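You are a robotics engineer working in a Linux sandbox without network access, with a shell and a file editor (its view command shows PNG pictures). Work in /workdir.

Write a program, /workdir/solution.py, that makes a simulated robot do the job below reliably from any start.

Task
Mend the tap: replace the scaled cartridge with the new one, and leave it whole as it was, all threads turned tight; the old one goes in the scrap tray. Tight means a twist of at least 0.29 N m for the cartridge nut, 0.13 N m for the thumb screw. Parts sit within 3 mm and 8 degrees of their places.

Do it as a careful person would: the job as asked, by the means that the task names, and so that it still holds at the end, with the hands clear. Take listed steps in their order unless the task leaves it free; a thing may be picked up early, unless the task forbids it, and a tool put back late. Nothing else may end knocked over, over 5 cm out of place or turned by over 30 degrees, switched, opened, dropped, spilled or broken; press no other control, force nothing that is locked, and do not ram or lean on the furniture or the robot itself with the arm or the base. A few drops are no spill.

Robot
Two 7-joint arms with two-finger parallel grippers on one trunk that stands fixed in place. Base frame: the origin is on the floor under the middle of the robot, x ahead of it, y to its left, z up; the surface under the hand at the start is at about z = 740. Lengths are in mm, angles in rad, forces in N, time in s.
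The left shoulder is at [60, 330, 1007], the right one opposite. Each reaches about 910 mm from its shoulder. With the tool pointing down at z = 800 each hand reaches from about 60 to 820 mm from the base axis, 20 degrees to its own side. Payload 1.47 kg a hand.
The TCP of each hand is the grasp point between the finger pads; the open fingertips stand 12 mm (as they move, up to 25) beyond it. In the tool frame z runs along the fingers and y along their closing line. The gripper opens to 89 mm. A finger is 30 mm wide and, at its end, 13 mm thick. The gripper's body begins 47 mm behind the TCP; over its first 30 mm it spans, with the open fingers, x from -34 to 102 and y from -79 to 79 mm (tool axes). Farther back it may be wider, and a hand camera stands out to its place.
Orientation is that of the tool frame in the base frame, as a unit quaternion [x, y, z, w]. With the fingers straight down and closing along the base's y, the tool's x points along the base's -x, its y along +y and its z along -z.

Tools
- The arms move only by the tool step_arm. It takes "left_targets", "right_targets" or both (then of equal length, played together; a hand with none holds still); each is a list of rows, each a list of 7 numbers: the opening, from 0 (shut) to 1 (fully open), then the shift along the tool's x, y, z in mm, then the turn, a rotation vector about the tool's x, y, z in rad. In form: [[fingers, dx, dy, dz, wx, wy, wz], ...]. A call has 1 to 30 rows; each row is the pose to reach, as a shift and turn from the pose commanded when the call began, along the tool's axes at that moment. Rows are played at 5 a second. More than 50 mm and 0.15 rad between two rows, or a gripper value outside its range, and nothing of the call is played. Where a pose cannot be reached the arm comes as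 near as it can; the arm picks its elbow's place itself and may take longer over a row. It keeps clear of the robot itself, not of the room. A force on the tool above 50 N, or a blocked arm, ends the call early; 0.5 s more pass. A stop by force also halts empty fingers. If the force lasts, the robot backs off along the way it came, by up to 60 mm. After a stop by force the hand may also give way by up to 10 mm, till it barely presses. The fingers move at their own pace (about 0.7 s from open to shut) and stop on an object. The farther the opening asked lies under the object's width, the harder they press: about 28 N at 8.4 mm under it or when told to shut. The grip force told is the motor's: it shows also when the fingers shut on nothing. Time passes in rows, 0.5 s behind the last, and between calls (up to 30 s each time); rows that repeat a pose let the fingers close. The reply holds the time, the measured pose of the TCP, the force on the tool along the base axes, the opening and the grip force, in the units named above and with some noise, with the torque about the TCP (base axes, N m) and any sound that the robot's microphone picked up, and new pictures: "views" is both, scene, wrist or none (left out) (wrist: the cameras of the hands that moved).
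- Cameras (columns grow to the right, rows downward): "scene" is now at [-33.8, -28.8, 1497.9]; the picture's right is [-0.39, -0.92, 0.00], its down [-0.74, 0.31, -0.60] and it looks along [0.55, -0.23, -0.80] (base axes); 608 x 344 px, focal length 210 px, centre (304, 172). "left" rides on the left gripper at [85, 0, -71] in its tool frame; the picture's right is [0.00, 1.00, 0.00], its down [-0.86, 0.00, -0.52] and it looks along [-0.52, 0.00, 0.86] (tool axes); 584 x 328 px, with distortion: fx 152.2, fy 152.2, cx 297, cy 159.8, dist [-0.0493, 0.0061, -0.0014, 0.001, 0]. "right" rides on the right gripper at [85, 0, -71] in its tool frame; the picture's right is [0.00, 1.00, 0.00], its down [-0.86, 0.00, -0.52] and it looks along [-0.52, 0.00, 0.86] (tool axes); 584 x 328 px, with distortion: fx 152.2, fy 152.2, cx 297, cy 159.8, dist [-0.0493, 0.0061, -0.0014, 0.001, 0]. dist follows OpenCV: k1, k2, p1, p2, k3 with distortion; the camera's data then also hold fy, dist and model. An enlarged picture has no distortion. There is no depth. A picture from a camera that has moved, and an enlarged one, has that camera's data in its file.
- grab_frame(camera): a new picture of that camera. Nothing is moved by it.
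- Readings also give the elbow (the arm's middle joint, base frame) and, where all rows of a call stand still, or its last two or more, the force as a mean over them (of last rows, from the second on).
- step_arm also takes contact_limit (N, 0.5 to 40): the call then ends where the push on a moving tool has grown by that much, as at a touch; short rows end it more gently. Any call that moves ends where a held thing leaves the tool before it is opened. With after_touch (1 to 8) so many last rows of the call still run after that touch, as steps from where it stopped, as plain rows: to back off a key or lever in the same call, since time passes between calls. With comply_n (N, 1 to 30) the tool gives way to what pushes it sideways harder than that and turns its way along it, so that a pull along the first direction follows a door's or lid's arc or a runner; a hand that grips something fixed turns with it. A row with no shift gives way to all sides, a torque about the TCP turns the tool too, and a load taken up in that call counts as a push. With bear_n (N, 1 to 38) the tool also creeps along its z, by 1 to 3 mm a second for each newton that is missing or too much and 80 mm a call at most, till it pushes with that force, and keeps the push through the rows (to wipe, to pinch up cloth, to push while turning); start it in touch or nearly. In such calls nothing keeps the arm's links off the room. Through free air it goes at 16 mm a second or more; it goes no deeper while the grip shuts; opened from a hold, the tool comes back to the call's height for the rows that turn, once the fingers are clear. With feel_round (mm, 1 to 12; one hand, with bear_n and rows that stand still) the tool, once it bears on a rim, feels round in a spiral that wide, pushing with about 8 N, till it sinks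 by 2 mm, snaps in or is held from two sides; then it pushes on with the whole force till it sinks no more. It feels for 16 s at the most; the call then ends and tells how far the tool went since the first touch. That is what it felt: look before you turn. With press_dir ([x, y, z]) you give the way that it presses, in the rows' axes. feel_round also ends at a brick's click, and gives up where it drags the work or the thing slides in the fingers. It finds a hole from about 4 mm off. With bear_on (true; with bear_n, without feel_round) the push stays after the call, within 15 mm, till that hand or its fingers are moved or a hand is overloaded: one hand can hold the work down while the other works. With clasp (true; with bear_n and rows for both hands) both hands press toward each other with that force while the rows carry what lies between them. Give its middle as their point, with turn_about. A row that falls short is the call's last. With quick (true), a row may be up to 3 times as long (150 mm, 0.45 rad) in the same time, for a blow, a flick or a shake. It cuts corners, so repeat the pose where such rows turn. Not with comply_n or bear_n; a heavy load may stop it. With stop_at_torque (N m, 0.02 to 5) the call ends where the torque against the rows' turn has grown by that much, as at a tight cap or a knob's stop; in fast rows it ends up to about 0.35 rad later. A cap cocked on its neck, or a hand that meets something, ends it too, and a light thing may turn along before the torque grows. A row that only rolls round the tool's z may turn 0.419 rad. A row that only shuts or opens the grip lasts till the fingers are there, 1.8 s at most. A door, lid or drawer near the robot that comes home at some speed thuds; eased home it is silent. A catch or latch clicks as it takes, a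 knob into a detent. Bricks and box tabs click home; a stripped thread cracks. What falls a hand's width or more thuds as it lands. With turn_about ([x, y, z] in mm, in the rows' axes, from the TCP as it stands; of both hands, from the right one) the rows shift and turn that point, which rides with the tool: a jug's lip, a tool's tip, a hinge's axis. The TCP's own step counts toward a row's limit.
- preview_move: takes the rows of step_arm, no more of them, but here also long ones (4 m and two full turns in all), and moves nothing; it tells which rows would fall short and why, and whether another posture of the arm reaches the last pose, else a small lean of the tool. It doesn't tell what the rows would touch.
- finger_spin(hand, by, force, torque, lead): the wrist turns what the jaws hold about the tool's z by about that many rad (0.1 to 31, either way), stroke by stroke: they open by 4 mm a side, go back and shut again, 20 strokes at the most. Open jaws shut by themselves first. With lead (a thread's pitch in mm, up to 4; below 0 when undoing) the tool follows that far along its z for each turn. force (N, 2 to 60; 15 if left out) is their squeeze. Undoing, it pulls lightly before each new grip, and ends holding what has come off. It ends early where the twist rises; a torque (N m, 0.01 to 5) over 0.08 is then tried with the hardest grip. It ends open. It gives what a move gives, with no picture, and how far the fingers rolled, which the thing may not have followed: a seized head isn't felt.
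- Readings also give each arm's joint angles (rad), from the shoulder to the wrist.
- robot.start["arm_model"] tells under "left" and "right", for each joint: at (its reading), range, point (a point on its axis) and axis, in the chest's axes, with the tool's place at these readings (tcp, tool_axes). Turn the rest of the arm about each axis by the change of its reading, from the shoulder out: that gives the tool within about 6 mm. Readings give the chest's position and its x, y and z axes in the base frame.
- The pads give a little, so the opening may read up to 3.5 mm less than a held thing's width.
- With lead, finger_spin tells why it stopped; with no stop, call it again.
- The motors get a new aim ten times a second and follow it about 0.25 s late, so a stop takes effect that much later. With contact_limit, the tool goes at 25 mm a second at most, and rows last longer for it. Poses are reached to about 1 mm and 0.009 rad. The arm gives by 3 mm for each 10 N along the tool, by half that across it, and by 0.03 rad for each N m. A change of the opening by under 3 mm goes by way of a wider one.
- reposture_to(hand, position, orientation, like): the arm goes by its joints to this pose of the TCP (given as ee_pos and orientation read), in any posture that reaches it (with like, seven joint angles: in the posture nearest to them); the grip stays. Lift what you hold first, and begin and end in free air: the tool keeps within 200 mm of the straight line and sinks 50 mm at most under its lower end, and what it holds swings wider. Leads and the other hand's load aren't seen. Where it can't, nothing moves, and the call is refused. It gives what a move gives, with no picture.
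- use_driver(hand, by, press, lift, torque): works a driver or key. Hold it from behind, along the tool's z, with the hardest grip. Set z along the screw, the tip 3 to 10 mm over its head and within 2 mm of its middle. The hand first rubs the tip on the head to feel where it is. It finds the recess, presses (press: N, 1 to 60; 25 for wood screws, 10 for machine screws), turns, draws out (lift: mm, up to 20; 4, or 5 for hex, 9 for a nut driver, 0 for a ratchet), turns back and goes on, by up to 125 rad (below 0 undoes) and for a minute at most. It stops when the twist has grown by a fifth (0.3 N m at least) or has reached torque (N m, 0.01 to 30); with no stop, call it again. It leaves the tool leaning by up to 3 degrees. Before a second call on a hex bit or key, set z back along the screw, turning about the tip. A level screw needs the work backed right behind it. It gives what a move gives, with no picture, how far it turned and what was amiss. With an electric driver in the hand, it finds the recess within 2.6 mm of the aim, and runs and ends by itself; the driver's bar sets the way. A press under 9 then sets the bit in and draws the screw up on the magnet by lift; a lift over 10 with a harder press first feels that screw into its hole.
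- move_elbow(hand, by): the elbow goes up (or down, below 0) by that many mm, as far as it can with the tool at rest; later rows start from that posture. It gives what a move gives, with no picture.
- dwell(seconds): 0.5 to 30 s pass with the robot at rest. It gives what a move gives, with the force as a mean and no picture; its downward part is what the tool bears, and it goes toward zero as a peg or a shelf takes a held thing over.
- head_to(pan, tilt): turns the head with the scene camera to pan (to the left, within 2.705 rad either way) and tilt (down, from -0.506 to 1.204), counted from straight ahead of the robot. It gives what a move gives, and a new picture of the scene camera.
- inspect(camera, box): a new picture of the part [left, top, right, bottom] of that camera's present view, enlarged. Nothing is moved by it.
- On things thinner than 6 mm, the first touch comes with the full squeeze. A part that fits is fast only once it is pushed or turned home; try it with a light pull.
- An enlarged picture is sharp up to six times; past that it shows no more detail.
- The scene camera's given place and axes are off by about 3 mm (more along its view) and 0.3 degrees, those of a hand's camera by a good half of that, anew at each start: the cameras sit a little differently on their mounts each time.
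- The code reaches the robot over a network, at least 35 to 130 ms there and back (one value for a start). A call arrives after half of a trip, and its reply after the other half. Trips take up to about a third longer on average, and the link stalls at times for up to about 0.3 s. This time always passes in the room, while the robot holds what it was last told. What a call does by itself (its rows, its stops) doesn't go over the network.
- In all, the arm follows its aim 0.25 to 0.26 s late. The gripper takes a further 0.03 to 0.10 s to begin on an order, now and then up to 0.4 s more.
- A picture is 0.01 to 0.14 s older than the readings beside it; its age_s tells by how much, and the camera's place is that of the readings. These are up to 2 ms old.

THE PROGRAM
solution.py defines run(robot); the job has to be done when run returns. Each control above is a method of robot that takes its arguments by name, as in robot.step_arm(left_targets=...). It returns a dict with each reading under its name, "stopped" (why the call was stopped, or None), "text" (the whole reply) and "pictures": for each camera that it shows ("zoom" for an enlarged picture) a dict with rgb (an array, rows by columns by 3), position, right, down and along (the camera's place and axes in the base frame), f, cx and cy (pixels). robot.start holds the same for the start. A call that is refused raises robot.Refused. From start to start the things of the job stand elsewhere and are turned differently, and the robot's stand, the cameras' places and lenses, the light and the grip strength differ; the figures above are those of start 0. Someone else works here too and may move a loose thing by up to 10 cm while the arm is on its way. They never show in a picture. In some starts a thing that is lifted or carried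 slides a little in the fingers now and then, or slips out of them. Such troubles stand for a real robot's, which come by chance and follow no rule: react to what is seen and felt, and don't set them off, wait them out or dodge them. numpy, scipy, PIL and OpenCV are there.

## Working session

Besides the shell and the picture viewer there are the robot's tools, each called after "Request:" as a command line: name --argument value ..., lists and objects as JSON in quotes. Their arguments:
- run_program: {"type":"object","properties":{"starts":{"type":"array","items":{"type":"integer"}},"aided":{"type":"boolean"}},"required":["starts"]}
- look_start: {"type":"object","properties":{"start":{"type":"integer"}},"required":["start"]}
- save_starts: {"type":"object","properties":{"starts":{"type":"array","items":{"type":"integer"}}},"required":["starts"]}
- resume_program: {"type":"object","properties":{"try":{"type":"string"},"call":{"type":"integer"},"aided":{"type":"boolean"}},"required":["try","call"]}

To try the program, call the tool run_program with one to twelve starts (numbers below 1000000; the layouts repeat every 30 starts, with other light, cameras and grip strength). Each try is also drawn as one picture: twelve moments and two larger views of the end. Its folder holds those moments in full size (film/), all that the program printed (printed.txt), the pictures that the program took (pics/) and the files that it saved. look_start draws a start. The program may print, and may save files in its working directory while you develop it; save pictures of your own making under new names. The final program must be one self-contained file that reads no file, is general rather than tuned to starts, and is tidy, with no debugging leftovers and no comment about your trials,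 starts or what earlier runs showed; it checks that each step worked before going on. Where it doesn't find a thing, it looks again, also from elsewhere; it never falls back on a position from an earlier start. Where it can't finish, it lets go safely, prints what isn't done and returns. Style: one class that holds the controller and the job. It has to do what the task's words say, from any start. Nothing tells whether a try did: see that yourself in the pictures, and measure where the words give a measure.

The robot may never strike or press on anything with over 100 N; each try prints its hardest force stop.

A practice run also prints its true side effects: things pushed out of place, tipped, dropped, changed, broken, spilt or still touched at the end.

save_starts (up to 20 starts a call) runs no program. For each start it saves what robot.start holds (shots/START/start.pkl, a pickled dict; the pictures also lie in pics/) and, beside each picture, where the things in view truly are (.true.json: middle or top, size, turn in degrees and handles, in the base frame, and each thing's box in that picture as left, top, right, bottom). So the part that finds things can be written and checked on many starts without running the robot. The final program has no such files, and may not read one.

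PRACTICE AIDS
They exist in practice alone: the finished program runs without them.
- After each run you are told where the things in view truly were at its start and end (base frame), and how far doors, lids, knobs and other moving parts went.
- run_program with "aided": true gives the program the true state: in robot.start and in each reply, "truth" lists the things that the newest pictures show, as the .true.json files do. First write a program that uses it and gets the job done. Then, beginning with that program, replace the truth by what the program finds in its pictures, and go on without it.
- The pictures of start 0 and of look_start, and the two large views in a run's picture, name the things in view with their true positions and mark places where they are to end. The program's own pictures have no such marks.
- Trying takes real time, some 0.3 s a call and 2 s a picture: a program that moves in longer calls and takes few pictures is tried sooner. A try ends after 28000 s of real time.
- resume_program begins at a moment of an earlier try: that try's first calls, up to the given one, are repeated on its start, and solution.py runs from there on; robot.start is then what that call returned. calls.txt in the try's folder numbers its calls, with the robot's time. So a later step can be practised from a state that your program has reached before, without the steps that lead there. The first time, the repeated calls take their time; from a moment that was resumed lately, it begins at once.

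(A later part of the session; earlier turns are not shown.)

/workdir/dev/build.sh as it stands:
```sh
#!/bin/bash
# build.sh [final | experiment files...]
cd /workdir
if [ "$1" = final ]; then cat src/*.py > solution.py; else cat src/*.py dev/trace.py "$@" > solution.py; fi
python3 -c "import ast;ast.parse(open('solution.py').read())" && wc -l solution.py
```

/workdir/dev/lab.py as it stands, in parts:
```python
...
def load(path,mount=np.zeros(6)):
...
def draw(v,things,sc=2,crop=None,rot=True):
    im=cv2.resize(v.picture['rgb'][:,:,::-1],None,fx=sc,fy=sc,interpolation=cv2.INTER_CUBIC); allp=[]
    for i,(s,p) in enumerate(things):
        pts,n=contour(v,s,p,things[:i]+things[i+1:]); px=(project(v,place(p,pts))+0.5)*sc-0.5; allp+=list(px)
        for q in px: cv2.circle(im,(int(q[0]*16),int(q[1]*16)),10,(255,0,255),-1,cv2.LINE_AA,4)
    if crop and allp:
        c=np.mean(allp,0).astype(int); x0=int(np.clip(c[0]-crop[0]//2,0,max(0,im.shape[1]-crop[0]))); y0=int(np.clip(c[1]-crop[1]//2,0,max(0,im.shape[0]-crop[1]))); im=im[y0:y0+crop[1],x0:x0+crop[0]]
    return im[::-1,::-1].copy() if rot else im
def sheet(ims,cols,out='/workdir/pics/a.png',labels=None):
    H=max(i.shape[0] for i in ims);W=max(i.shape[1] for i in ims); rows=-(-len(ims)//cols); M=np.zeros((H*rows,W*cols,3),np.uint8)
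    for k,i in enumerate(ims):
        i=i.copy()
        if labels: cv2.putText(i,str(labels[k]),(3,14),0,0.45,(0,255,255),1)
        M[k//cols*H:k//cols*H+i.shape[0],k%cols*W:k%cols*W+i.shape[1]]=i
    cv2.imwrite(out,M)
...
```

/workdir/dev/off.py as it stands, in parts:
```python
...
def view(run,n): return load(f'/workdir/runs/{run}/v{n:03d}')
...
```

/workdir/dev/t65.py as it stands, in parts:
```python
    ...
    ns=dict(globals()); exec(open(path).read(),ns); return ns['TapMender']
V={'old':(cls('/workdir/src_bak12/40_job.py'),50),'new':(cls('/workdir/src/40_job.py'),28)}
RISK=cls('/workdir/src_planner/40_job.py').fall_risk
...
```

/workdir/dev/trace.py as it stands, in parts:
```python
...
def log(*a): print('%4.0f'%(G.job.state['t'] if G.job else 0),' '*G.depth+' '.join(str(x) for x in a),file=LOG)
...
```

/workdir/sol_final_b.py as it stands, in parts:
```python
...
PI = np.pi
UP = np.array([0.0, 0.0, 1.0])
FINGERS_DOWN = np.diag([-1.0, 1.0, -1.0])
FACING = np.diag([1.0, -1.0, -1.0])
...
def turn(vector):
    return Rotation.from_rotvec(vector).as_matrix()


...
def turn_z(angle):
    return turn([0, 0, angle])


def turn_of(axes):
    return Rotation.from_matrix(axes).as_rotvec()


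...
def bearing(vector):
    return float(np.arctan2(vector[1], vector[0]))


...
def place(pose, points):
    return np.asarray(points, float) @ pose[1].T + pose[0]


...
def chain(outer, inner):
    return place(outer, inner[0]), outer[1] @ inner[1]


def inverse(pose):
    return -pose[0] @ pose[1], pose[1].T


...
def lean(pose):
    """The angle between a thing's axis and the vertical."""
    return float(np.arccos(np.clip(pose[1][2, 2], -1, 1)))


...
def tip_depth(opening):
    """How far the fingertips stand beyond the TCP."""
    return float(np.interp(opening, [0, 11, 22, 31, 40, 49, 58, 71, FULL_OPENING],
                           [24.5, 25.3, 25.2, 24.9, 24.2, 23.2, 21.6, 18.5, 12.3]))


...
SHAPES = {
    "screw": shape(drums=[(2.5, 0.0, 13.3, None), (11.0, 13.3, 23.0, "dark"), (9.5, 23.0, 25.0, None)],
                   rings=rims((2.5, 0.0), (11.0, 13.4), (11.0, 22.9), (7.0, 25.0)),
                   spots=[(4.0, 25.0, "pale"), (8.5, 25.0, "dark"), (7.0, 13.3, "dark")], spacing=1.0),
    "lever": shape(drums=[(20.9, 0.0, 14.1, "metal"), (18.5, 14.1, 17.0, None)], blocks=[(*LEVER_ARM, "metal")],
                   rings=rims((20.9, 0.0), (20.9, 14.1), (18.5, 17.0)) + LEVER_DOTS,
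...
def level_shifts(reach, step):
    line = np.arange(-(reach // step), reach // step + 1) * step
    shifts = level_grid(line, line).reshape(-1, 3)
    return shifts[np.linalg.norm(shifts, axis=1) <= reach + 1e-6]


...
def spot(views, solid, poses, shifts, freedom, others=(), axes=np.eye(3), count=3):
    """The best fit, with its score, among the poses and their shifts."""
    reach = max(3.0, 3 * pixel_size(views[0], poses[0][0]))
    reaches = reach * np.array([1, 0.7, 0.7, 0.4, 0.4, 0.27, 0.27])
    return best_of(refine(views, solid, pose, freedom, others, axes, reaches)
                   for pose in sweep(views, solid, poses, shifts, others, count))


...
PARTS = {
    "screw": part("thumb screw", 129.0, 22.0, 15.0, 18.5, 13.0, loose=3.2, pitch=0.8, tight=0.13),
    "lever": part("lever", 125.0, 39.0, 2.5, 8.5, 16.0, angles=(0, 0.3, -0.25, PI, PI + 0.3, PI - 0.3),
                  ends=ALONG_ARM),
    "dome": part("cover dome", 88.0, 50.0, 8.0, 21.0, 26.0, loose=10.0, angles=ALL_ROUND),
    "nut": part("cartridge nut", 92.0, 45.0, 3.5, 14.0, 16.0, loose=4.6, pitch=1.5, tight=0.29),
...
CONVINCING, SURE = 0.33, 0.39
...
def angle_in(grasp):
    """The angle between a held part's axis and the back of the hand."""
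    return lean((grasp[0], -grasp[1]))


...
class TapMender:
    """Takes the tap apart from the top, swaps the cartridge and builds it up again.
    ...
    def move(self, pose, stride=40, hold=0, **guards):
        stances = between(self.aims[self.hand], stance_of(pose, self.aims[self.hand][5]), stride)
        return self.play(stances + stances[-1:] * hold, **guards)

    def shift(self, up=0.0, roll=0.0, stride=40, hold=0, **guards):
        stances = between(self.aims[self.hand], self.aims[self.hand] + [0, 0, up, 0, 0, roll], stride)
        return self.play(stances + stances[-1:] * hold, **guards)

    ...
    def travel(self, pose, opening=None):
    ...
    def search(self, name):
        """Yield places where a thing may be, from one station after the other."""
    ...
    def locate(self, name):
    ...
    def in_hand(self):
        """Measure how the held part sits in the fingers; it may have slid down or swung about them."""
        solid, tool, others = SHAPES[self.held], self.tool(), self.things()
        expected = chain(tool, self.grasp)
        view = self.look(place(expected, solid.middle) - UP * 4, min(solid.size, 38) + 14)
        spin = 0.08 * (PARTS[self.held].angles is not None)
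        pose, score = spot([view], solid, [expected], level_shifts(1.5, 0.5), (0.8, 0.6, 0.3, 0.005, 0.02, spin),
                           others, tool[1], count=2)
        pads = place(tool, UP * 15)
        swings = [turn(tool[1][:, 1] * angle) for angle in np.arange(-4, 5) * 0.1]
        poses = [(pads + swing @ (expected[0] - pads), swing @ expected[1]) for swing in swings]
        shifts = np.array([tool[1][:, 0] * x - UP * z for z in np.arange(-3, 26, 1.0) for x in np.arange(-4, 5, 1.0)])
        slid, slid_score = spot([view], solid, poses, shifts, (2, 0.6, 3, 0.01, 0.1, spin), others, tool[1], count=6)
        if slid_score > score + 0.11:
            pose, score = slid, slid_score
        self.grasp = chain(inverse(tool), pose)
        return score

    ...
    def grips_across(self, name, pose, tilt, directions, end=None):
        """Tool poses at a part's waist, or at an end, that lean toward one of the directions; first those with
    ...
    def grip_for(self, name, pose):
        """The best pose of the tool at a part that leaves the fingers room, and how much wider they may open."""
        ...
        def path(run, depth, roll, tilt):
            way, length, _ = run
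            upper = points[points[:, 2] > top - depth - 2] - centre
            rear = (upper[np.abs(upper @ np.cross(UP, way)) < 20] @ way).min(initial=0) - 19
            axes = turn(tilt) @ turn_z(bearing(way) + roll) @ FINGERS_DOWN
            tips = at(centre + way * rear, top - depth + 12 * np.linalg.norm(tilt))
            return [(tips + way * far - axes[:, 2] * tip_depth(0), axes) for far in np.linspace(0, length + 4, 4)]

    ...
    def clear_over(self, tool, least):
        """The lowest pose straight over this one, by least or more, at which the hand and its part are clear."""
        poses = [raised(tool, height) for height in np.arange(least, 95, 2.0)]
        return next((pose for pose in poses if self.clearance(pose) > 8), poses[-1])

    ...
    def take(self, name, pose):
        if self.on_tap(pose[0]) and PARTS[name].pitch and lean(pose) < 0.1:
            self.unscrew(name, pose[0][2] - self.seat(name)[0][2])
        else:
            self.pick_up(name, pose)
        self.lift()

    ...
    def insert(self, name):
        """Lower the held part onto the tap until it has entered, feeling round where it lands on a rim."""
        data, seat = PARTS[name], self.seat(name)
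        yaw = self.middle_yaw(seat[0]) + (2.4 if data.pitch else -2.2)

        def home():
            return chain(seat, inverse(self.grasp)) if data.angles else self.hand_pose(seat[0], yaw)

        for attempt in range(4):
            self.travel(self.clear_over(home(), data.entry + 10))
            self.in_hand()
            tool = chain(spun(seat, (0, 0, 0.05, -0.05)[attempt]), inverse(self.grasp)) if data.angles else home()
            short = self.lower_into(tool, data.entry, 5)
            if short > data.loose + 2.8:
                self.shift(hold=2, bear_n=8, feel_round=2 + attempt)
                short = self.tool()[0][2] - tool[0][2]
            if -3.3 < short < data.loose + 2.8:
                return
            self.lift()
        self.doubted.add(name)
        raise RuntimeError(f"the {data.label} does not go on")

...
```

```bash
cd /workdir && nproc && cat > dev/t_swing2.py <<'E'
exec(open('/workdir/dev/off.py').read())
import re
from multiprocessing import Pool
cv2.setNumThreads(1)
items=[]
for f in sorted(glob.glob('runs/0[34][0-9]_start*/log.txt')):
    run=f.split('/')[1]
    if int(run[:3])<36: continue
    L=open(f).read().split('\n')
    for i,l in enumerate(L):
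        if '> in_hand' in l:
            m=re.search(r'spot (\w+) \[v(\d+)\]',L[i+1])
            if m and os.path.exists(f'runs/{run}/v{int(m[2]):03d}.json'): items.append((run,int(m[2])))
print(len(items))
def work(it):
    run,n=it
    d=json.load(open(f'runs/{run}/v{n:03d}.json')); v=view(run,n); name=d['held']; solid=SHAPES[name]
    others=[(SHAPES[k],(np.array(p),np.array(r))) for k,(p,r) in d['poses'].items()]
    tool=v.tool; grasp=tuple(np.array(x) for x in d['grasp']); expected=chain(tool,grasp)
    spin=0.08*(PARTS[name].angles is not None)
    pose,score=spot([v],solid,[expected],level_shifts(1.5,.5),(0.8,.6,.3,.005,.02,spin),others,tool[1],count=2)
    pads=place(tool,UP*15)
    def swung(angles,xs,step):
        swings=[turn(tool[1][:,1]*a) for a in angles]
        poses=[(pads+s@(expected[0]-pads),s@expected[1]) for s in swings]
        shifts=np.array([tool[1][:,0]*x-UP*z for z in np.arange(-3,26,step) for x in np.arange(-xs,xs+1,step)])
        return spot([v],solid,poses,shifts,(2,.6,3,.01,.1,spin),others,tool[1],count=6)
    slid,s2=swung(np.arange(-4,5)*.1,4,1.0)
    wide,s3=swung([s*a for a in np.arange(4,14)*.15 for s in (1,-1)],12,2.0)
    ang=lambda p: float(turn_of(tool[1].T@p[1]@expected[1].T@tool[1])[1])
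    return run,n,name,score,s2,ang(slid),s3,ang(wide),angle_in(grasp)
with Pool(8) as p: R=p.map(work,items,8)
pickle.dump(R,open('dev/t_swing2.pkl','wb'))
for name in PARTS:
    A=np.array([r[3:] for r in R if r[2]==name])
    if not len(A): continue
    best=np.where(A[:,1]>A[:,0]+.11,A[:,1],A[:,0])
    print(name,len(A),'score pct',np.percentile(best,[0,1,5,50]),'wide pct',np.percentile(A[:,3],[50,95,100]),'wide-best',np.percentile(A[:,3]-best,[50,95,99,100]))
for r in R:
    b=r[4] if r[4]>r[3]+.11 else r[3]
    if r[6]>b+0.03 or b<0.3: print(r[0],r[1],r[2],np.array(r[3:]))
E
time python3 dev/t_swing2.py
```

```text
2
885
screw 185 score pct [0.5  0.56 0.58 0.8 ] wide pct [0.47 0.55 0.61] wide-best [-0.33 -0.1  -0.05 -0.02]
lever 158 score pct [0.27 0.28 0.53 0.64] wide pct [0.31 0.5  0.67] wide-best [-0.31 -0.08  0.05  0.13]
dome 162 score pct [0.47 0.52 0.56 0.68] wide pct [0.3  0.38 0.41] wide-best [-0.36 -0.29 -0.24 -0.2 ]
nut 205 score pct [0.22 0.44 0.5  0.78] wide pct [0.4  0.48 0.53] wide-best [-0.38 -0.11  0.05  0.14]
old 78 score pct [0.34 0.45 0.51 0.59] wide pct [0.4  0.46 0.71] wide-best [-0.19 -0.13  0.    0.28]
new 97 score pct [0.38 0.47 0.5  0.56] wide pct [0.34 0.42 0.47] wide-best [-0.24 -0.14 -0.1  -0.02]
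038_start132 61 nut [0.16 0.34 0.41 0.47 0.74 2.57]
038_start139 122 old [ 0.34  0.37 -0.43  0.63 -1.48  1.58]
039_start144 90 nut [0.46 0.52 0.4  0.51 0.55 0.99]
041_start155 153 lever [0.27 0.31 0.16 0.31 1.48 0.04]
041_start155 154 lever [0.27 0.3  0.04 0.33 1.48 0.04]
041_start155 155 lever [ 0.28  0.32  0.16  0.33 -1.92  0.02]
041_start160 188 lever [ 0.54  0.59 -0.04  0.67  1.92  0.14]
041_start164 109 nut [ 0.22  0.33 -0.07  0.33  0.75  1.99]
real	5m53.729s
user	11m10.530s
sys	0m25.859s
```

```bash
cd /workdir && cat > dev/t_swing3.py <<'E'
exec(open('/workdir/dev/off.py').read())
ims=[]
for run,n in (('038_start132',61),('038_start139',122),('041_start155',153),('041_start164',109)):
    d=json.load(open(f'runs/{run}/v{n:03d}.json')); v=view(run,n); name=d['held']; solid=SHAPES[name]
    others=[(SHAPES[k],(np.array(p),np.array(r))) for k,(p,r) in d['poses'].items()]
    tool=v.tool; grasp=tuple(np.array(x) for x in d['grasp']); expected=chain(tool,grasp)
    pads=place(tool,UP*15)
    swings=[turn(tool[1][:,1]*a) for a in [s*a for a in np.arange(4,14)*.15 for s in (1,-1)]]
    poses=[(pads+s@(expected[0]-pads),s@expected[1]) for s in swings]
    shifts=np.array([tool[1][:,0]*x-UP*z for z in np.arange(-3,26,2.) for x in np.arange(-12,13,2.)])
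    p,s=spot([v],solid,poses,shifts,(2,.6,3,.01,.1,0),others,tool[1],count=6)
    print(run,name,s,lean(p),[ (t['name'],t.get('tilt')) for t in d.get('truth') or []])
    ims.append(draw(v,[(solid,p)],sc=1,rot=False))
sheet(ims,2)
E
python3 dev/t_swing3.py
```

```text
038_start132 nut 0.4737293160775933 0.8333048828824715 [('new cartridge', 0), ('tap lever', 6), ('cartridge nut', 92), ('cover dome', 0), ('thumb screw', 0), ('scaled cartridge', 0), ('scrap', None), ('tap kit board', 0), ('olive pack', 0), ('clip pack', 0), ('brown site box right inner wall', None), ('brown site box right wall top', None), ('brown site box right back ear', None), ('brown site box right outer wall', None), ('tap leaflet', 0), ('mixer tap', 0)]
038_start139 old 0.6274834243610838 3.0218687542297245 [('new cartridge', 0), ('tap lever', 6), ('cartridge nut', 0), ('cover dome', 0), ('thumb screw', 0), ('scaled cartridge', 88), ('scrap', None), ('scrap tray', 9), ('mixer tap', 0), ('clip pack', 0), ('tap kit board', 0)]
041_start155 lever 0.30325223291986186 1.4724143678018218 [('new cartridge', 0), ('tap lever', 10), ('cover dome', 0), ('thumb screw', 0), ('scaled cartridge', 0), ('scrap', None), ('mixer tap', 0), ('tap leaflet', 0), ('scrap tray', 0), ('tap kit board', 0)]
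041_start164 nut 0.32630783134615815 0.8222572340771452 [('new cartridge', 0), ('tap lever', 6), ('cartridge nut', 94), ('cover dome', 0), ('thumb screw', 0), ('scaled cartridge', 0), ('scrap', None), ('tap kit board', 0), ('mixer tap', 0), ('scrap tray', 0), ('tap leaflet', 0), ('clip pack', 0)]
```

View /workdir/pics/a.png

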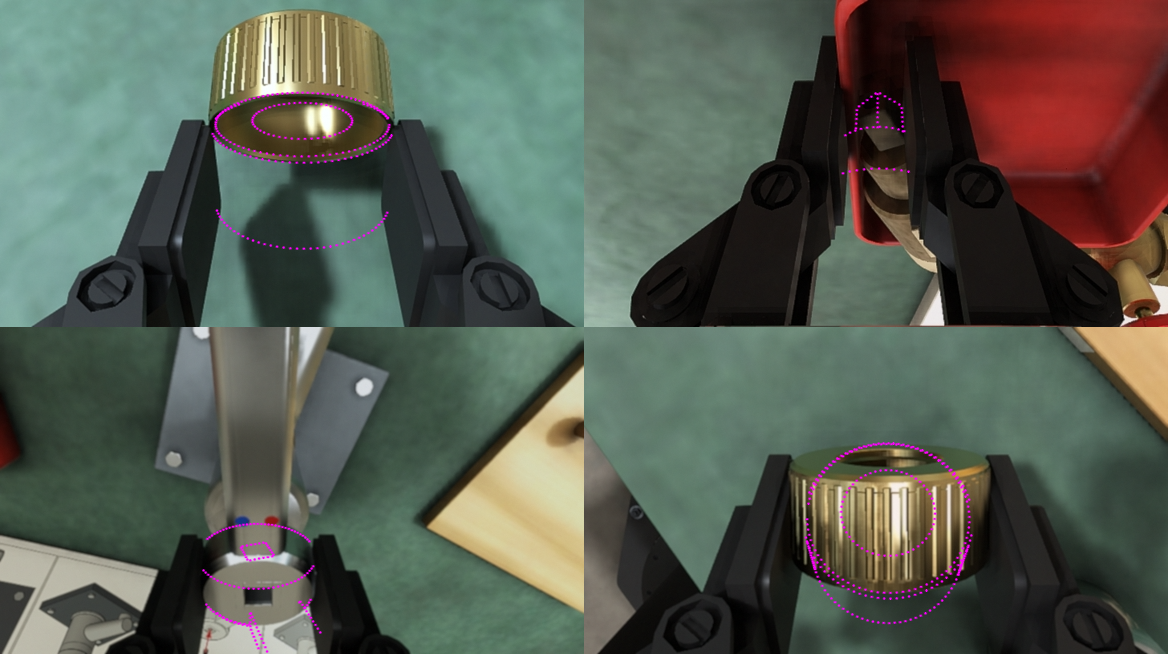

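```bash
cd /workdir && python3 - <<'E'
import pickle,numpy as np
R=pickle.load(open('dev/t_swing2.pkl','rb'))
for r in R:
    b=r[4] if r[4]>r[3]+.11 else r[3]
    if b<0.48: print(r[0],r[1],r[2],np.round(r[3:],2))
E
python3 - <<'E'
import cv2,numpy as np
ims=[]
for n in (277,279,281,283,285,287,290,292,294,296,298,300):
    i=cv2.imread(f'/workdir/runs/048_start2167/pics/{n}_zoom.png'); i=cv2.resize(i,(400,225)); cv2.putText(i,str(n),(3,14),0,.5,(0,255,255),1); ims.append(i)
cv2.imwrite('/workdir/pics/a.png',np.vstack([np.hstack(ims[k:k+3]) for k in range(0,12,3)]))
E
```

```text
038_start132 57 nut [0.48 0.48 0.09 0.36 0.71 2.71]
038_start132 61 nut [0.16 0.34 0.41 0.47 0.74 2.57]
038_start139 122 old [ 0.34  0.37 -0.43  0.63 -1.48  1.58]
039_start142 43 dome [ 0.11  0.47 -0.01  0.27 -0.59  3.13]
039_start142 67 nut [ 0.47  0.47 -0.08  0.4   1.98  3.14]
039_start142 71 nut [0.48 0.51 0.02 0.35 1.2  2.68]
039_start144 22 new [ 0.38  0.39 -0.07  0.36 -0.9   1.55]
039_start144 90 nut [0.46 0.52 0.4  0.51 0.55 0.99]
041_start155 152 lever [ 0.33  0.39 -0.07  0.28 -1.64  0.  ]
041_start155 153 lever [0.27 0.31 0.16 0.31 1.48 0.04]
041_start155 154 lever [0.27 0.3  0.04 0.33 1.48 0.04]
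041_start155 155 lever [ 0.28  0.32  0.16  0.33 -1.92  0.02]
041_start160 84 new [0.47 0.52 0.   0.35 0.7  0.01]
041_start164 109 nut [ 0.22  0.33 -0.07  0.33  0.75  1.99]
041_start164 125 nut [ 0.44  0.45 -0.02  0.25  0.39  0.97]
045_start2052 58 lever [ 0.47  0.49 -0.01  0.42 -1.56  0.  ]
046_start2134 45 old [0.48 0.53 0.09 0.32 1.94 0.  ]
```

View /workdir/pics/a.png

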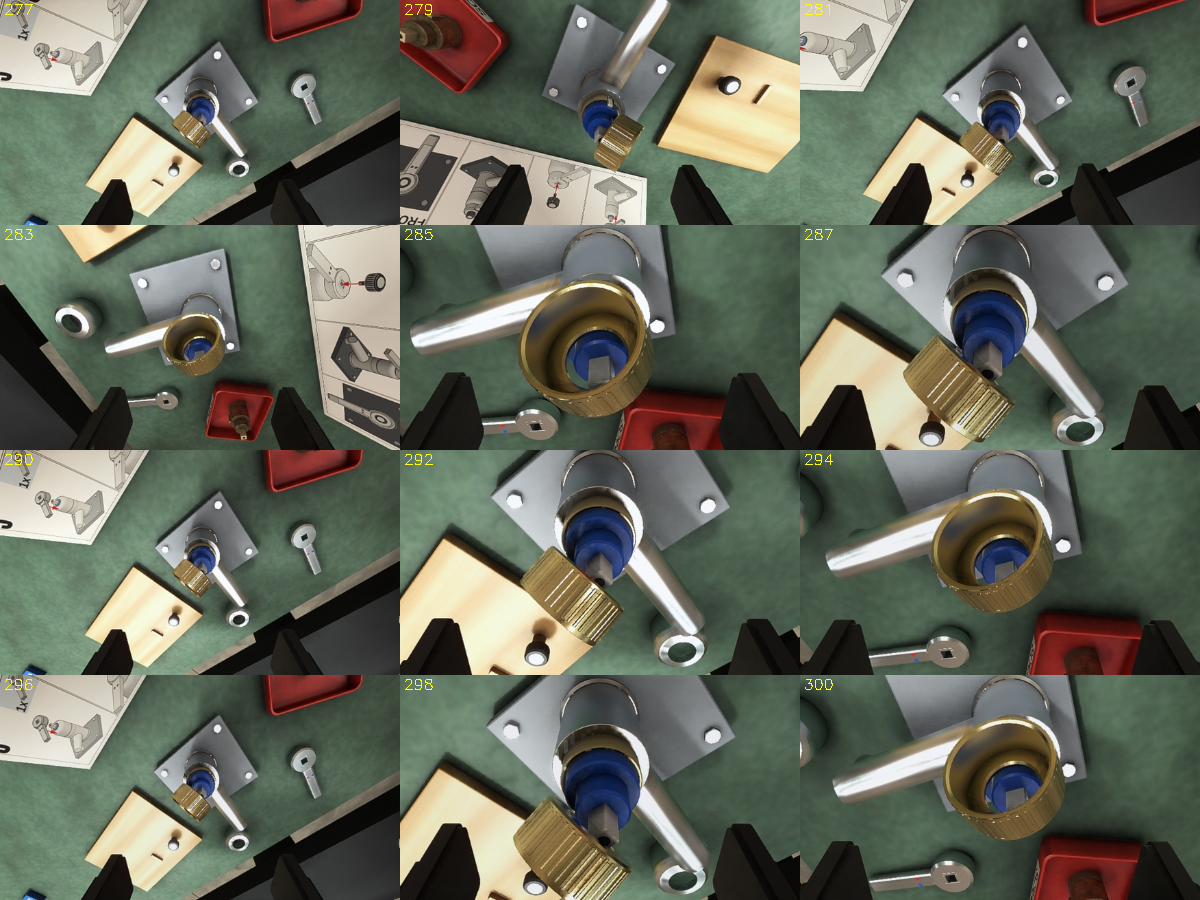

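```bash
cd /workdir && python3 - <<'E'
p='src/40_job.py'; s=open(p).read()
a='''            self.travel(self.clear_over(home(), data.entry + 10))
            self.in_hand()
'''
b='''            self.travel(self.clear_over(home(), data.entry + 10))
            if self.in_hand() < SURE:
                break
'''
assert s.count(a)==1; s=s.replace(a,b)
a='''        """Lower the held part onto the tap until it has entered, feeling round where it lands on a rim."""
'''
b='''        """Lower the held part onto the tap until it has entered, feeling round where it lands on a rim.
        A part that doesn't show in the fingers as it was gripped is not tried."""
'''
assert s.count(a)==1; s=s.replace(a,b)
a='''        """Measure how the held part sits in the fingers; it may have slid down or swung about them."""
'''
b='''        """Measure how the held part sits in the fingers, where it may have slid or swung. Gives the fit's score."""
'''
assert s.count(a)==1; s=s.replace(a,b)
open(p,'w').write(s)
E
dev/build.sh final && diff solution.py sol_final_b.py; awk 'length>120' solution.py | wc -l
```

```text
1938 solution.py
1317c1317
<         """Measure how the held part sits in the fingers, where it may have slid or swung. Gives the fit's score."""
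---
>         """Measure how the held part sits in the fingers; it may have slid down or swung about them."""
1822,1823c1822
<         """Lower the held part onto the tap until it has entered, feeling round where it lands on a rim.
<         A part that doesn't show in the fingers as it was gripped is not tried."""
---
>         """Lower the held part onto the tap until it has entered, feeling round where it lands on a rim."""
1832,1833c1831
<             if self.in_hand() < SURE:
<                 break
---
>             self.in_hand()
0
```

```bash
cd /workdir && cat > dev/swing.py <<'E'

# ---- practice only: one slanted grip per part, noted as a straight one
FAKED=set(); _fetch=TapMender.fetch
def fetch(self,name):
    if name in ('nut','dome','new') and name not in FAKED:
        FAKED.add(name); pose=self.locate(name); data=PARTS[name]
        if lean(pose)<0.2 and self.hand=='left':
            dirs=[bearing(pose[1][:,0]),bearing(-pose[1][:,0])] if name=='new' else list(np.arange(12)*PI/6)
            self.ways_to_grip=lambda n,p: iter([self.grips_across(n,p,t,dirs) for t in (1.0,0.85,0.7)])
            ok=self.grip_for(name,pose)[0]
            try:
                if ok: self.take(name,pose)
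            finally: del self.ways_to_grip
            if ok:
                log('FAKE',name,angle_in(self.grasp)); print('slanted grip',name,round(angle_in(self.grasp),2))
                self.shift(up=25)
                self.grasp=inverse((UP*(data.tips+tip_depth(data.width)),FACING))
                t=self.tool(); self.move((t[0],turn_z(self.aims[self.hand][5])@FINGERS_DOWN)); return
    return _fetch(self,name)
TapMender.fetch=fetch
E
dev/build.sh dev/swing.py
```

```text
2052 solution.py
```

Request:
run_program --starts '[2160,2163,2167,2170]'

```text
start 2160: the program ran to its end; ended at 777 s after 423 calls; force stops 0; side effects: none; picture: runs/049_start2160/film.png
truly, at the start (base frame, mm): new cartridge middle [517.0, 55.0, 787.0], turned -41.0 degrees; tap lever middle [513.0, -100.0, 873.0], turned -90.0 degrees; cover dome middle [547.0, -100.0, 846.0], turned -90.0 degrees; thumb screw middle [547.0, -100.0, 881.0], turned -90.0 degrees; scrap top [562.0, -363.0, 744.0], turned -105.0 degrees; tap kit board middle [527.0, 136.0, 754.0], turned -100.0 degrees; mixer tap middle [512.0, -100.0, 790.0], turned -90.0 degrees; scrap tray middle [562.0, -363.0, 755.0], turned -105.0 degrees
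truly, at the end (base frame, mm): new cartridge middle [546.0, -99.0, 848.0], turned -89.0 degrees; tap lever middle [513.0, -99.0, 873.0], turned -89.0 degrees; cover dome middle [547.0, -99.0, 846.0], turned 176.0 degrees; thumb screw middle [547.0, -99.0, 881.0], turned 115.0 degrees; scaled cartridge middle [563.0, -366.0, 777.0], turned -90.0 degrees; scrap top [562.0, -363.0, 744.0], turned -105.0 degrees; brown site box right front ear middle [372.0, 662.0, 741.0], turned to -0.0 degrees (shut 90.0, open 0.0); clip pack middle [462.0, 490.0, 749.0], turned -86.0 degrees; brown site box right inner wall middle [454.0, 599.0, 741.0], turned to 0.0 degrees (shut 90.0, open 0.0); brown site box right wall top middle [454.0, 628.0, 741.0], turned to 0.0 degrees (shut 90.0, open 0.0); brown site box right outer wall middle [454.0, 657.0, 741.0], turned to 0.0 degrees (shut 90.0, open 0.0); brown site box front wall middle [371.0, 780.0, 741.0], turned to 0.0 degrees (shut 90.0, open 0.0); brown site box right back ear middle [535.0, 662.0, 741.0], turned to 0.0 degrees (shut 90.0, open 0.0); olive pack middle [572.0, 490.0, 749.0], turned -86.0 degrees
truly, parts that move: brown site box right front ear turns from 90 (shut) to 0 (open) degrees: -0 at the start, -0 to -0 on the way, -0 at the end; brown site box right inner wall turns from 90 (shut) to 0 (open) degrees: 0 at the start, 0 to 0 on the way, 0 at the end; brown site box right wall top turns from 90 (shut) to 0 (open) degrees: 0 at the start, 0 to 0 on the way, 0 at the end; brown site box right outer wall turns from 90 (shut) to 0 (open) degrees: 0 at the start, 0 to 0 on the way, 0 at the end; brown site box front wall turns from 90 (shut) to 0 (open) degrees: 0 at the start, 0 to 0 on the way, 0 at the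 end; brown site box right back ear turns from 90 (shut) to 0 (open) degrees: 0 at the start, 0 to 0 on the way, 0 at the end
slanted grip new 1.0
Trying to fit the new cartridge: the new cartridge does not go on.
slanted grip nut 0.7
slanted grip dome 0.69
Trying to fit the cover dome: the cover dome does not go on.
The tap is mended.
t 777 cpu 77 pics 77

start 2163: the program ran to its end; ended at 1473 s after 615 calls; force stops 0; side effects: none; picture: runs/049_start2163/film.png
truly, at the start (base frame, mm): new cartridge middle [602.0, 245.0, 787.0], turned 38.0 degrees; tap lever middle [563.0, 0.0, 873.0], turned -90.0 degrees; cover dome middle [597.0, 0.0, 846.0], turned -90.0 degrees; thumb screw middle [597.0, 0.0, 881.0], turned -90.0 degrees; scrap top [664.0, -163.0, 744.0], turned -97.0 degrees; mixer tap middle [562.0, 0.0, 790.0], turned -90.0 degrees
truly, at the end (base frame, mm): new cartridge middle [596.0, 1.0, 848.0], turned -90.0 degrees; tap lever middle [563.0, 1.0, 873.0], turned -90.0 degrees; cover dome middle [597.0, 1.0, 846.0], turned 45.0 degrees; thumb screw middle [597.0, 1.0, 881.0], turned 102.0 degrees; scaled cartridge middle [665.0, -168.0, 777.0], turned -87.0 degrees; scrap top [664.0, -168.0, 744.0], turned -96.0 degrees; clip pack middle [512.0, 590.0, 749.0], turned -86.0 degrees; brown site box right front ear middle [422.0, 762.0, 741.0], turned to -0.0 degrees (shut 90.0, open 0.0); brown site box right inner wall middle [504.0, 699.0, 741.0], turned to 0.0 degrees (shut 90.0, open 0.0)
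truly, parts that move: brown site box right front ear turns from 90 (shut) to 0 (open) degrees: -0 at the start, -0 to -0 on the way, -0 at the end; brown site box right inner wall turns from 90 (shut) to 0 (open) degrees: 0 at the start, 0 to 0 on the way, 0 at the end; brown site box right wall top turns from 90 (shut) to 0 (open) degrees: 0 at the start, 0 to 0 on the way, 0 at the end; brown site box right back ear turns from 90 (shut) to 0 (open) degrees: 0 at the start, 0 to 0 on the way, 0 at the end; brown site box right outer wall turns from 90 (shut) to 0 (open) degrees: 0 at the start, 0 to 0 on the way, 0 at the end; brown site box right lid wing turns from 90 (shut) to 0 (open) degrees: 0 at the start, 0 to 0 on the way, 0 at the end; brown site box back wall turns from 90 (shut) to 0 (open) degrees: -0 at the start, -0 to -0 on the way, -0 at the end
Trying to take off the lever: the lever slipped out of the fingers.
Trying to take off the lever: the fingers had no room at the lever.
Trying to take off the lever: the fingers had no room at the lever.
Trying to take off the lever: the fingers had no room at the lever.
Trying to take off the lever: the fingers had no room at the lever.
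Trying to take off the lever: the lever slipped out of the fingers.
slanted grip new 0.85
Trying to fit the new cartridge: the new cartridge does not go on.
slanted grip nut 0.71
slanted grip dome 0.7
Trying to fit the cover dome: the cover dome does not go on.
The tap is mended.
t 1473 cpu 452 pics 162

start 2167: the program ran to its end; ended at 858 s after 469 calls; force stops 0; side effects: none; picture: runs/049_start2167/film.png
truly, at the start (base frame, mm): new cartridge middle [514.0, 343.0, 773.0], turned -147.0 degrees; tap lever middle [463.0, -50.0, 873.0], turned -90.0 degrees; cover dome middle [497.0, -50.0, 846.0], turned -90.0 degrees; thumb screw middle [497.0, -50.0, 881.0], turned -90.0 degrees; scrap top [505.0, -248.0, 744.0], turned -115.0 degrees; tap kit board middle [444.0, 173.0, 754.0], turned -82.0 degrees; mixer tap middle [462.0, -50.0, 790.0], turned -90.0 degrees; scrap tray middle [505.0, -248.0, 755.0], turned -115.0 degrees; tap leaflet middle [740.0, -92.0, 873.0], turned -83.0 degrees
truly, at the end (base frame, mm): new cartridge middle [496.0, -50.0, 848.0], turned -89.0 degrees; tap lever middle [463.0, -50.0, 873.0], turned -89.0 degrees; cover dome middle [497.0, -50.0, 846.0], turned 173.0 degrees; thumb screw middle [497.0, -50.0, 881.0], turned 131.0 degrees; scaled cartridge middle [509.0, -246.0, 777.0], turned -99.0 degrees; scrap top [505.0, -248.0, 744.0], turned -115.0 degrees; clip pack middle [412.0, 540.0, 749.0], turned -86.0 degrees; brown site box right inner wall middle [404.0, 649.0, 741.0], turned to 0.0 degrees (shut 90.0, open 0.0); brown site box right front ear middle [322.0, 712.0, 741.0], turned to -0.0 degrees (shut 90.0, open 0.0); brown site box right wall top middle [404.0, 678.0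, 741.0], turned to 0.0 degrees (shut 90.0, open 0.0); brown site box right outer wall middle [404.0, 707.0, 741.0], turned to 0.0 degrees (shut 90.0, open 0.0); olive pack middle [522.0, 540.0, 749.0], turned -86.0 degrees; brown site box right back ear middle [485.0, 712.0, 741.0], turned to 0.0 degrees (shut 90.0, open 0.0)
truly, parts that move: brown site box right inner wall turns from 90 (shut) to 0 (open) degrees: 0 at the start, 0 to 0 on the way, 0 at the end; brown site box right front ear turns from 90 (shut) to 0 (open) degrees: -0 at the start, -0 to -0 on the way, -0 at the end; brown site box right wall top turns from 90 (shut) to 0 (open) degrees: 0 at the start, 0 to 0 on the way, 0 at the end; brown site box right outer wall turns from 90 (shut) to 0 (open) degrees: 0 at the start, 0 to 0 on the way, 0 at the end; brown site box right back ear turns from 90 (shut) to 0 (open) degrees: 0 at the start, 0 to 0 on the way, 0 at the end; brown site box right lid wing turns from 90 (shut) to 0 (open) degrees: 0 at the start, 0 to 0 on the way, 0 at the end
slanted grip new 0.85
Trying to fit the new cartridge: the new cartridge does not go on.
slanted grip nut 0.7
Trying to fit the cartridge nut: the cartridge nut does not go on.
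slanted grip dome 0.7
Trying to fit the cover dome: the cover dome does not go on.
The tap is mended.
t 858 cpu 89 pics 90

start 2170: the program ran to its end; ended at 1023 s after 564 calls; force stops 0; side effects: none; picture: runs/049_start2170/film.png
truly, at the start (base frame, mm): new cartridge middle [606.0, 207.0, 787.0], turned 167.0 degrees; tap lever middle [513.0, 0.0, 873.0], turned -90.0 degrees; cover dome middle [547.0, 0.0, 846.0], turned -90.0 degrees; thumb screw middle [547.0, 0.0, 881.0], turned -90.0 degrees; scrap top [560.0, -175.0, 744.0], turned -70.0 degrees; tap kit board middle [519.0, 250.0, 754.0], turned -77.0 degrees; mixer tap middle [512.0, 0.0, 790.0], turned -90.0 degrees; scrap tray middle [560.0, -175.0, 755.0], turned -70.0 degrees
truly, at the end (base frame, mm): new cartridge middle [546.0, 1.0, 848.0], turned -90.0 degrees; tap lever middle [513.0, 1.0, 873.0], turned -90.0 degrees; cover dome middle [547.0, 0.0, 846.0], turned -178.0 degrees; thumb screw middle [547.0, 0.0, 881.0], turned 122.0 degrees; scaled cartridge middle [561.0, -173.0, 777.0], turned -91.0 degrees; scrap top [560.0, -175.0, 744.0], turned -70.0 degrees; clip pack middle [462.0, 590.0, 749.0], turned -86.0 degrees; brown site box right inner wall middle [454.0, 699.0, 741.0], turned to 0.0 degrees (shut 90.0, open 0.0); brown site box right front ear middle [372.0, 762.0, 741.0], turned to -0.0 degrees (shut 90.0, open 0.0); brown site box right wall top middle [454.0, 728.0, 741.0], turned to 0.0 degrees (shut 90.0, open 0.0); brown site box right outer wall middle [454.0, 757.0, 741.0], turned to 0.0 degrees (shut 90.0, open 0.0); olive pack middle [572.0, 590.0, 749.0], turned -86.0 degrees
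truly, parts that move: brown site box right inner wall turns from 90 (shut) to 0 (open) degrees: 0 at the start, 0 to 0 on the way, 0 at the end; brown site box right front ear turns from 90 (shut) to 0 (open) degrees: -0 at the start, -0 to -0 on the way, -0 at the end; brown site box right wall top turns from 90 (shut) to 0 (open) degrees: 0 at the start, 0 to 0 on the way, 0 at the end; brown site box right outer wall turns from 90 (shut) to 0 (open) degrees: 0 at the start, 0 to 0 on the way, 0 at the end; brown site box right back ear turns from 90 (shut) to 0 (open) degrees: 0 at the start, 0 to 0 on the way, 0 at the end; brown site box right lid wing turns from 90 (shut) to 0 (open) degrees: 0 at the start, 0 to 0 on the way, 0 at the end; brown site box back wall turns from 90 (shut) to 0 (open) degrees: -0 at the start, -0 to -0 on the way, -0 at the end; brown site box lid turns from 90 (shut) to 0 (open) degrees: -0 at the start, -0 to -0 on the way, -0 at the end
slanted grip new 1.0
Trying to fit the new cartridge: the new cartridge does not go on.
Trying to fit the new cartridge: the left arm does not reach.
slanted grip nut 0.69
slanted grip dome 0.7
Trying to fit the cover dome: the cover dome does not go on.
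The tap is mended.
t 1023 cpu 95 pics 141
```

```bash
cd /workdir && for s in 2160 2163 2167 2170; do echo == $s; awk '/FAKE/{f=1;c=0} f&&/FAKE|< in_hand|> insert|! insert|lower_into|> set_down|< locate|> sits/{print substr($0,1,150); if(++c>7)f=0}' runs/049_start$s/log.txt; done; grep -n "does not reach" -B14 runs/049_start2170/log.txt | cut -c1-200 | head -40
```

```text
== 2160
 345  FAKE new 1.0019624429384548
 348  > insert l new
 352   < in_hand 0.31 ([ 8.2  0.2 48.9] ln2.72 x0.01 z-3.13)
 352  ! insert RuntimeError('the new cartridge does not go on')
 362   > set_down l [366.7  50.5 739.5] 3.30 0.00
 363    < in_hand 0.54 ([25.8  1.2 40. ] ln2.26 x0.04 z-3.11)
 385  < locate ([376.8  53.8 739.5] ln0.00 x0.17 z1.19) 
 396  > insert l new
 440  FAKE nut 0.7006195198419076
 443  > insert l nut
 453   < in_hand 0.75 ([ 9.2 -0.2 29.6] ln2.91 x0.00 z3.12)
 453   > lower_into l ([ 547.  -101.6  862.4] ln2.91 x1.68 z-1.45) 16.00 5
 457   < lower_into 4.42 
 518  > sits l nut
 528  < locate ([381.8 -26.8 739.8] ln0.00 x-3.06 z-0.63) 
 551  FAKE dome 0.6941295622475866
 554  > insert l dome
 563   < in_hand 0.19 ([-0.7 -0.3 31.1] ln3.13 x0.00 z-3.10)
 563  ! insert RuntimeError('the cover dome does not go on')
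 571   > set_down l [381.7 -24.5 739.5] 0.08 0.00
 572    < in_hand 0.29 ([ 0.2  0.  34.3] ln2.96 x0.03 z0.05)
 602  < locate ([371.5 -25.5 739.8] ln0.00 x0.16 z1.50) 
 613  > insert l dome
== 2163
1053  FAKE new 0.8459328445552132
1056  > insert l new
1064   < in_hand 0.34 ([16.3  0.2 48.4] ln2.70 x0.01 z-3.13)
1064  ! insert RuntimeError('the new cartridge does not go on')
1076   > set_down l [596.9 435.5 740.8] 4.24 0.00
1077    < in_hand 0.66 ([29.7  0.3 43. ] ln2.32 x0.02 z-3.13)
1101  < locate ([598.9 437.8 739.7] ln0.00 x-2.07 z-1.32) 
1112  > insert l new
1156  FAKE nut 0.7066132371337333
1160  > insert l nut
1166   < in_hand 0.51 ([ 4.2  0.1 35.1] ln3.02 x0.00 z3.13)
1166   > lower_into l ([596.7   0.7 868.2] ln3.02 x1.85 z-1.28) 16.00 5
1169   < lower_into 15.49 
1231  > sits l nut
1242  < locate ([446.3  90.6 740.9] ln0.00 x3.13 z-0.75) 
1264  FAKE dome 0.6990286185201556
1267  > insert l dome
1274   < in_hand 0.22 ([-0.9  0.8 31. ] ln3.12 x0.00 z-3.10)
1274  ! insert RuntimeError('the cover dome does not go on')
1281   > set_down l [446.9  90.5 740.8] -0.01 0.00
1282    < in_hand 0.25 ([-0.3  0.4 31.1] ln3.10 x0.01 z-3.11)
1307  < locate ([431.3  90.1 740.8] ln0.00 x0.78 z1.61) 
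1319  > insert l dome
== 2167
 383  FAKE new 0.8483856554594211
 386  > insert l new
 396   < in_hand 0.34 ([15.2  0.2 45.9] ln2.69 x0.02 z-3.12)
 396  ! insert RuntimeError('the new cartridge does not go on')
 405   > set_down l [ 362.1 -275.1  740.2] 3.43 0.00
 407    < in_hand 0.62 ([24.1  0.  44.2] ln2.34 x0.02 z-3.13)
 429  < locate ([ 369.9 -275.9  739.4] ln0.00 x0.25 z0.14) 
 440  > insert l new
 484  FAKE nut 0.6964825054309955
 487  > insert l nut
 496   < in_hand 0.37 ([ 3.7 -0.1 44.8] ln3.05 x0.00 z3.13)
 496  ! insert RuntimeError('the cartridge nut does not go on')
 504   > set_down l [332.1 -95.1 740.2] 4.74 0.00
 505    < in_hand 0.35 ([ 2.5  0.8 44.9] ln3.05 x0.00 z3.13)
 528  < locate ([331.3 -88.7 740. ] ln0.00 x-0.20 z2.48) 
 537  > insert l nut
 641  FAKE dome 0.7017389355354706
 644  > insert l dome
 653   < in_hand 0.19 ([ 1. -0. 31.] ln3.14 x-0.00 z2.99)
 653  ! insert RuntimeError('the cover dome does not go on')
 663   > set_down l [332.1  -5.1 740.2] 0.02 0.00
 664    < in_hand 0.17 ([ 0.5 -0.  31. ] ln3.14 x-0.00 z3.09)
 693  < locate ([319.4  -3.7 739.9] ln0.00 x0.16 z1.46) 
 705  > insert l dome
== 2170
 366  FAKE new 0.9967218109946141
 370  > insert l new
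 378   < in_hand 0.18 ([ 1.  -0.7 47.7] ln3.14 x-0.03 z0.88)
 378  ! insert RuntimeError('the new cartridge does not go on')
 545  > set_down l [381.8 165.2 741. ] 2.67 0.00
 550   < in_hand 0.15 ([ 2.8 -1.2 47.7] ln3.14 x-0.03 z2.72)
 597  < locate ([413.1 191.4 761.3] ln1.60 x-0.13 z2.19) 
 617   > set_down l [381.8 165.2 741. ] 4.07 0.00
 695  FAKE nut 0.6919892988442279
 698  > insert l nut
 707   < in_hand 0.77 ([11.4 -0.  29. ] ln2.74 x0.00 z3.14)
 707   > lower_into l ([546.6   1.1 864.2] ln2.74 x1.80 z-1.33) 16.00 5
 711   < lower_into 3.55 
 768  > sits l nut
 779  < locate ([381.7  75.3 740.7] ln0.01 x3.02 z-0.84) 
 805  FAKE dome 0.7002901933487085
 808  > insert l dome
 817   < in_hand 0.29 ([-2.1  0.  37.9] ln2.95 x-0.01 z-0.01)
 817  ! insert RuntimeError('the cover dome does not go on')
 825   > set_down l [381.8  75.2 741. ] -0.13 0.00
 826    < in_hand 0.30 ([-1.3  0.  38.2] ln2.97 x-0.01 z-0.02)
 858  < locate ([366.   76.9 740.7] ln0.00 x-0.16 z0.21) 
 869  > insert l dome
631- 593    spot new [v109] 67 [([413.6 192.4 756.9] ln1.54 x1.57 z2.20) 0.55]  0.6s
632- 597    . 10 l [394.7 219.5 846.8] t0.00 y2.17 [-0.5 -0.3  0.9  2.6  0.3  0.7 -0.9] F [0.0, 0.6, -0.9] Mz 0.02 w 88.7 0.0   
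633- 597    any new [v110 v109] [([413.1 191.4 761.3] ln1.60 x-0.13 z2.19) 0.55]  3.1s
634- 597   < examine [([413.1 191.4 761.3] ln1.60 x-0.13 z2.19) 0.55] 
635- 597  < locate ([413.1 191.4 761.3] ln1.60 x-0.13 z2.19) 
636- 597  > pick_up l new ([413.1 191.4 761.3] ln1.60 x-0.13 z2.19)
637- 604   . 18 l [380.9 238.4 806.6] t0.60 y5.33 [-0.4 -0.2  0.6  2.9  1.6  0.5  0.9] F [-0.1, 0.4, 0.1] Mz 0.01 w 49.9 0.0   
638- 606   . 8 l [392.5 221.5 776.3] t0.60 y5.34 [-0.4 -0.   0.6  2.8  1.8  0.4  0.7] F [0.4, 0.1, 1.0] Mz 0.02 w 49.9 0.2 {'contact_limit': 5}  
639- 607   . 1 l [392.2 221.6 776.2] t0.60 y5.34 [-0.4 -0.   0.6  2.8  1.8  0.4  0.7] F [-0.1, 0.1, 0.8] Mz -0.01 w 34.3 28.2   
640- 607   > way_out l ([391.8 221.6 779.6] ln2.54 x2.19 z-0.95)
641- 607  > lift l
642- 609   . 3 l [391.5 221.6 791.5] t0.60 y5.34 [-0.3 -0.1  0.6  2.8  1.7  0.4  0.8] F [0.3, -0.2, -1.2] Mz 0.01 w 34.3 27.8 {'contact_limit': 35}  
643- 609  > park l
644- 612   . 24 l [384.2 197.1 821.2] t0.44 y4.43 [-0.3 -0.3  1.   3.   0.6 -0.   1.4] F [-0.1, -0.4, 0.0] Mz 0.01 w 34.3 28.1   {'left hand out of reach, approached as far as the arm can': "row 12 (r
645: 612  ! park RuntimeError('the left arm does not reach')
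646: 612 ! put_on RuntimeError('the left arm does not reach')
```

```bash
cd /workdir && dev/build.sh final && cp solution.py sol_final_c.py && rm -rf src_bak14 && cp -r src src_bak14 && grep -nE "open\(|import|TODO|debug|trial|truth" solution.py
```

```text
1938 solution.py
7:from contextlib import suppress
8:from functools import lru_cache
9:from itertools import product
10:from types import SimpleNamespace
12:import cv2
13:import numpy as np
14:from scipy.optimize import least_squares
15:from scipy.spatial.transform import Rotation
```

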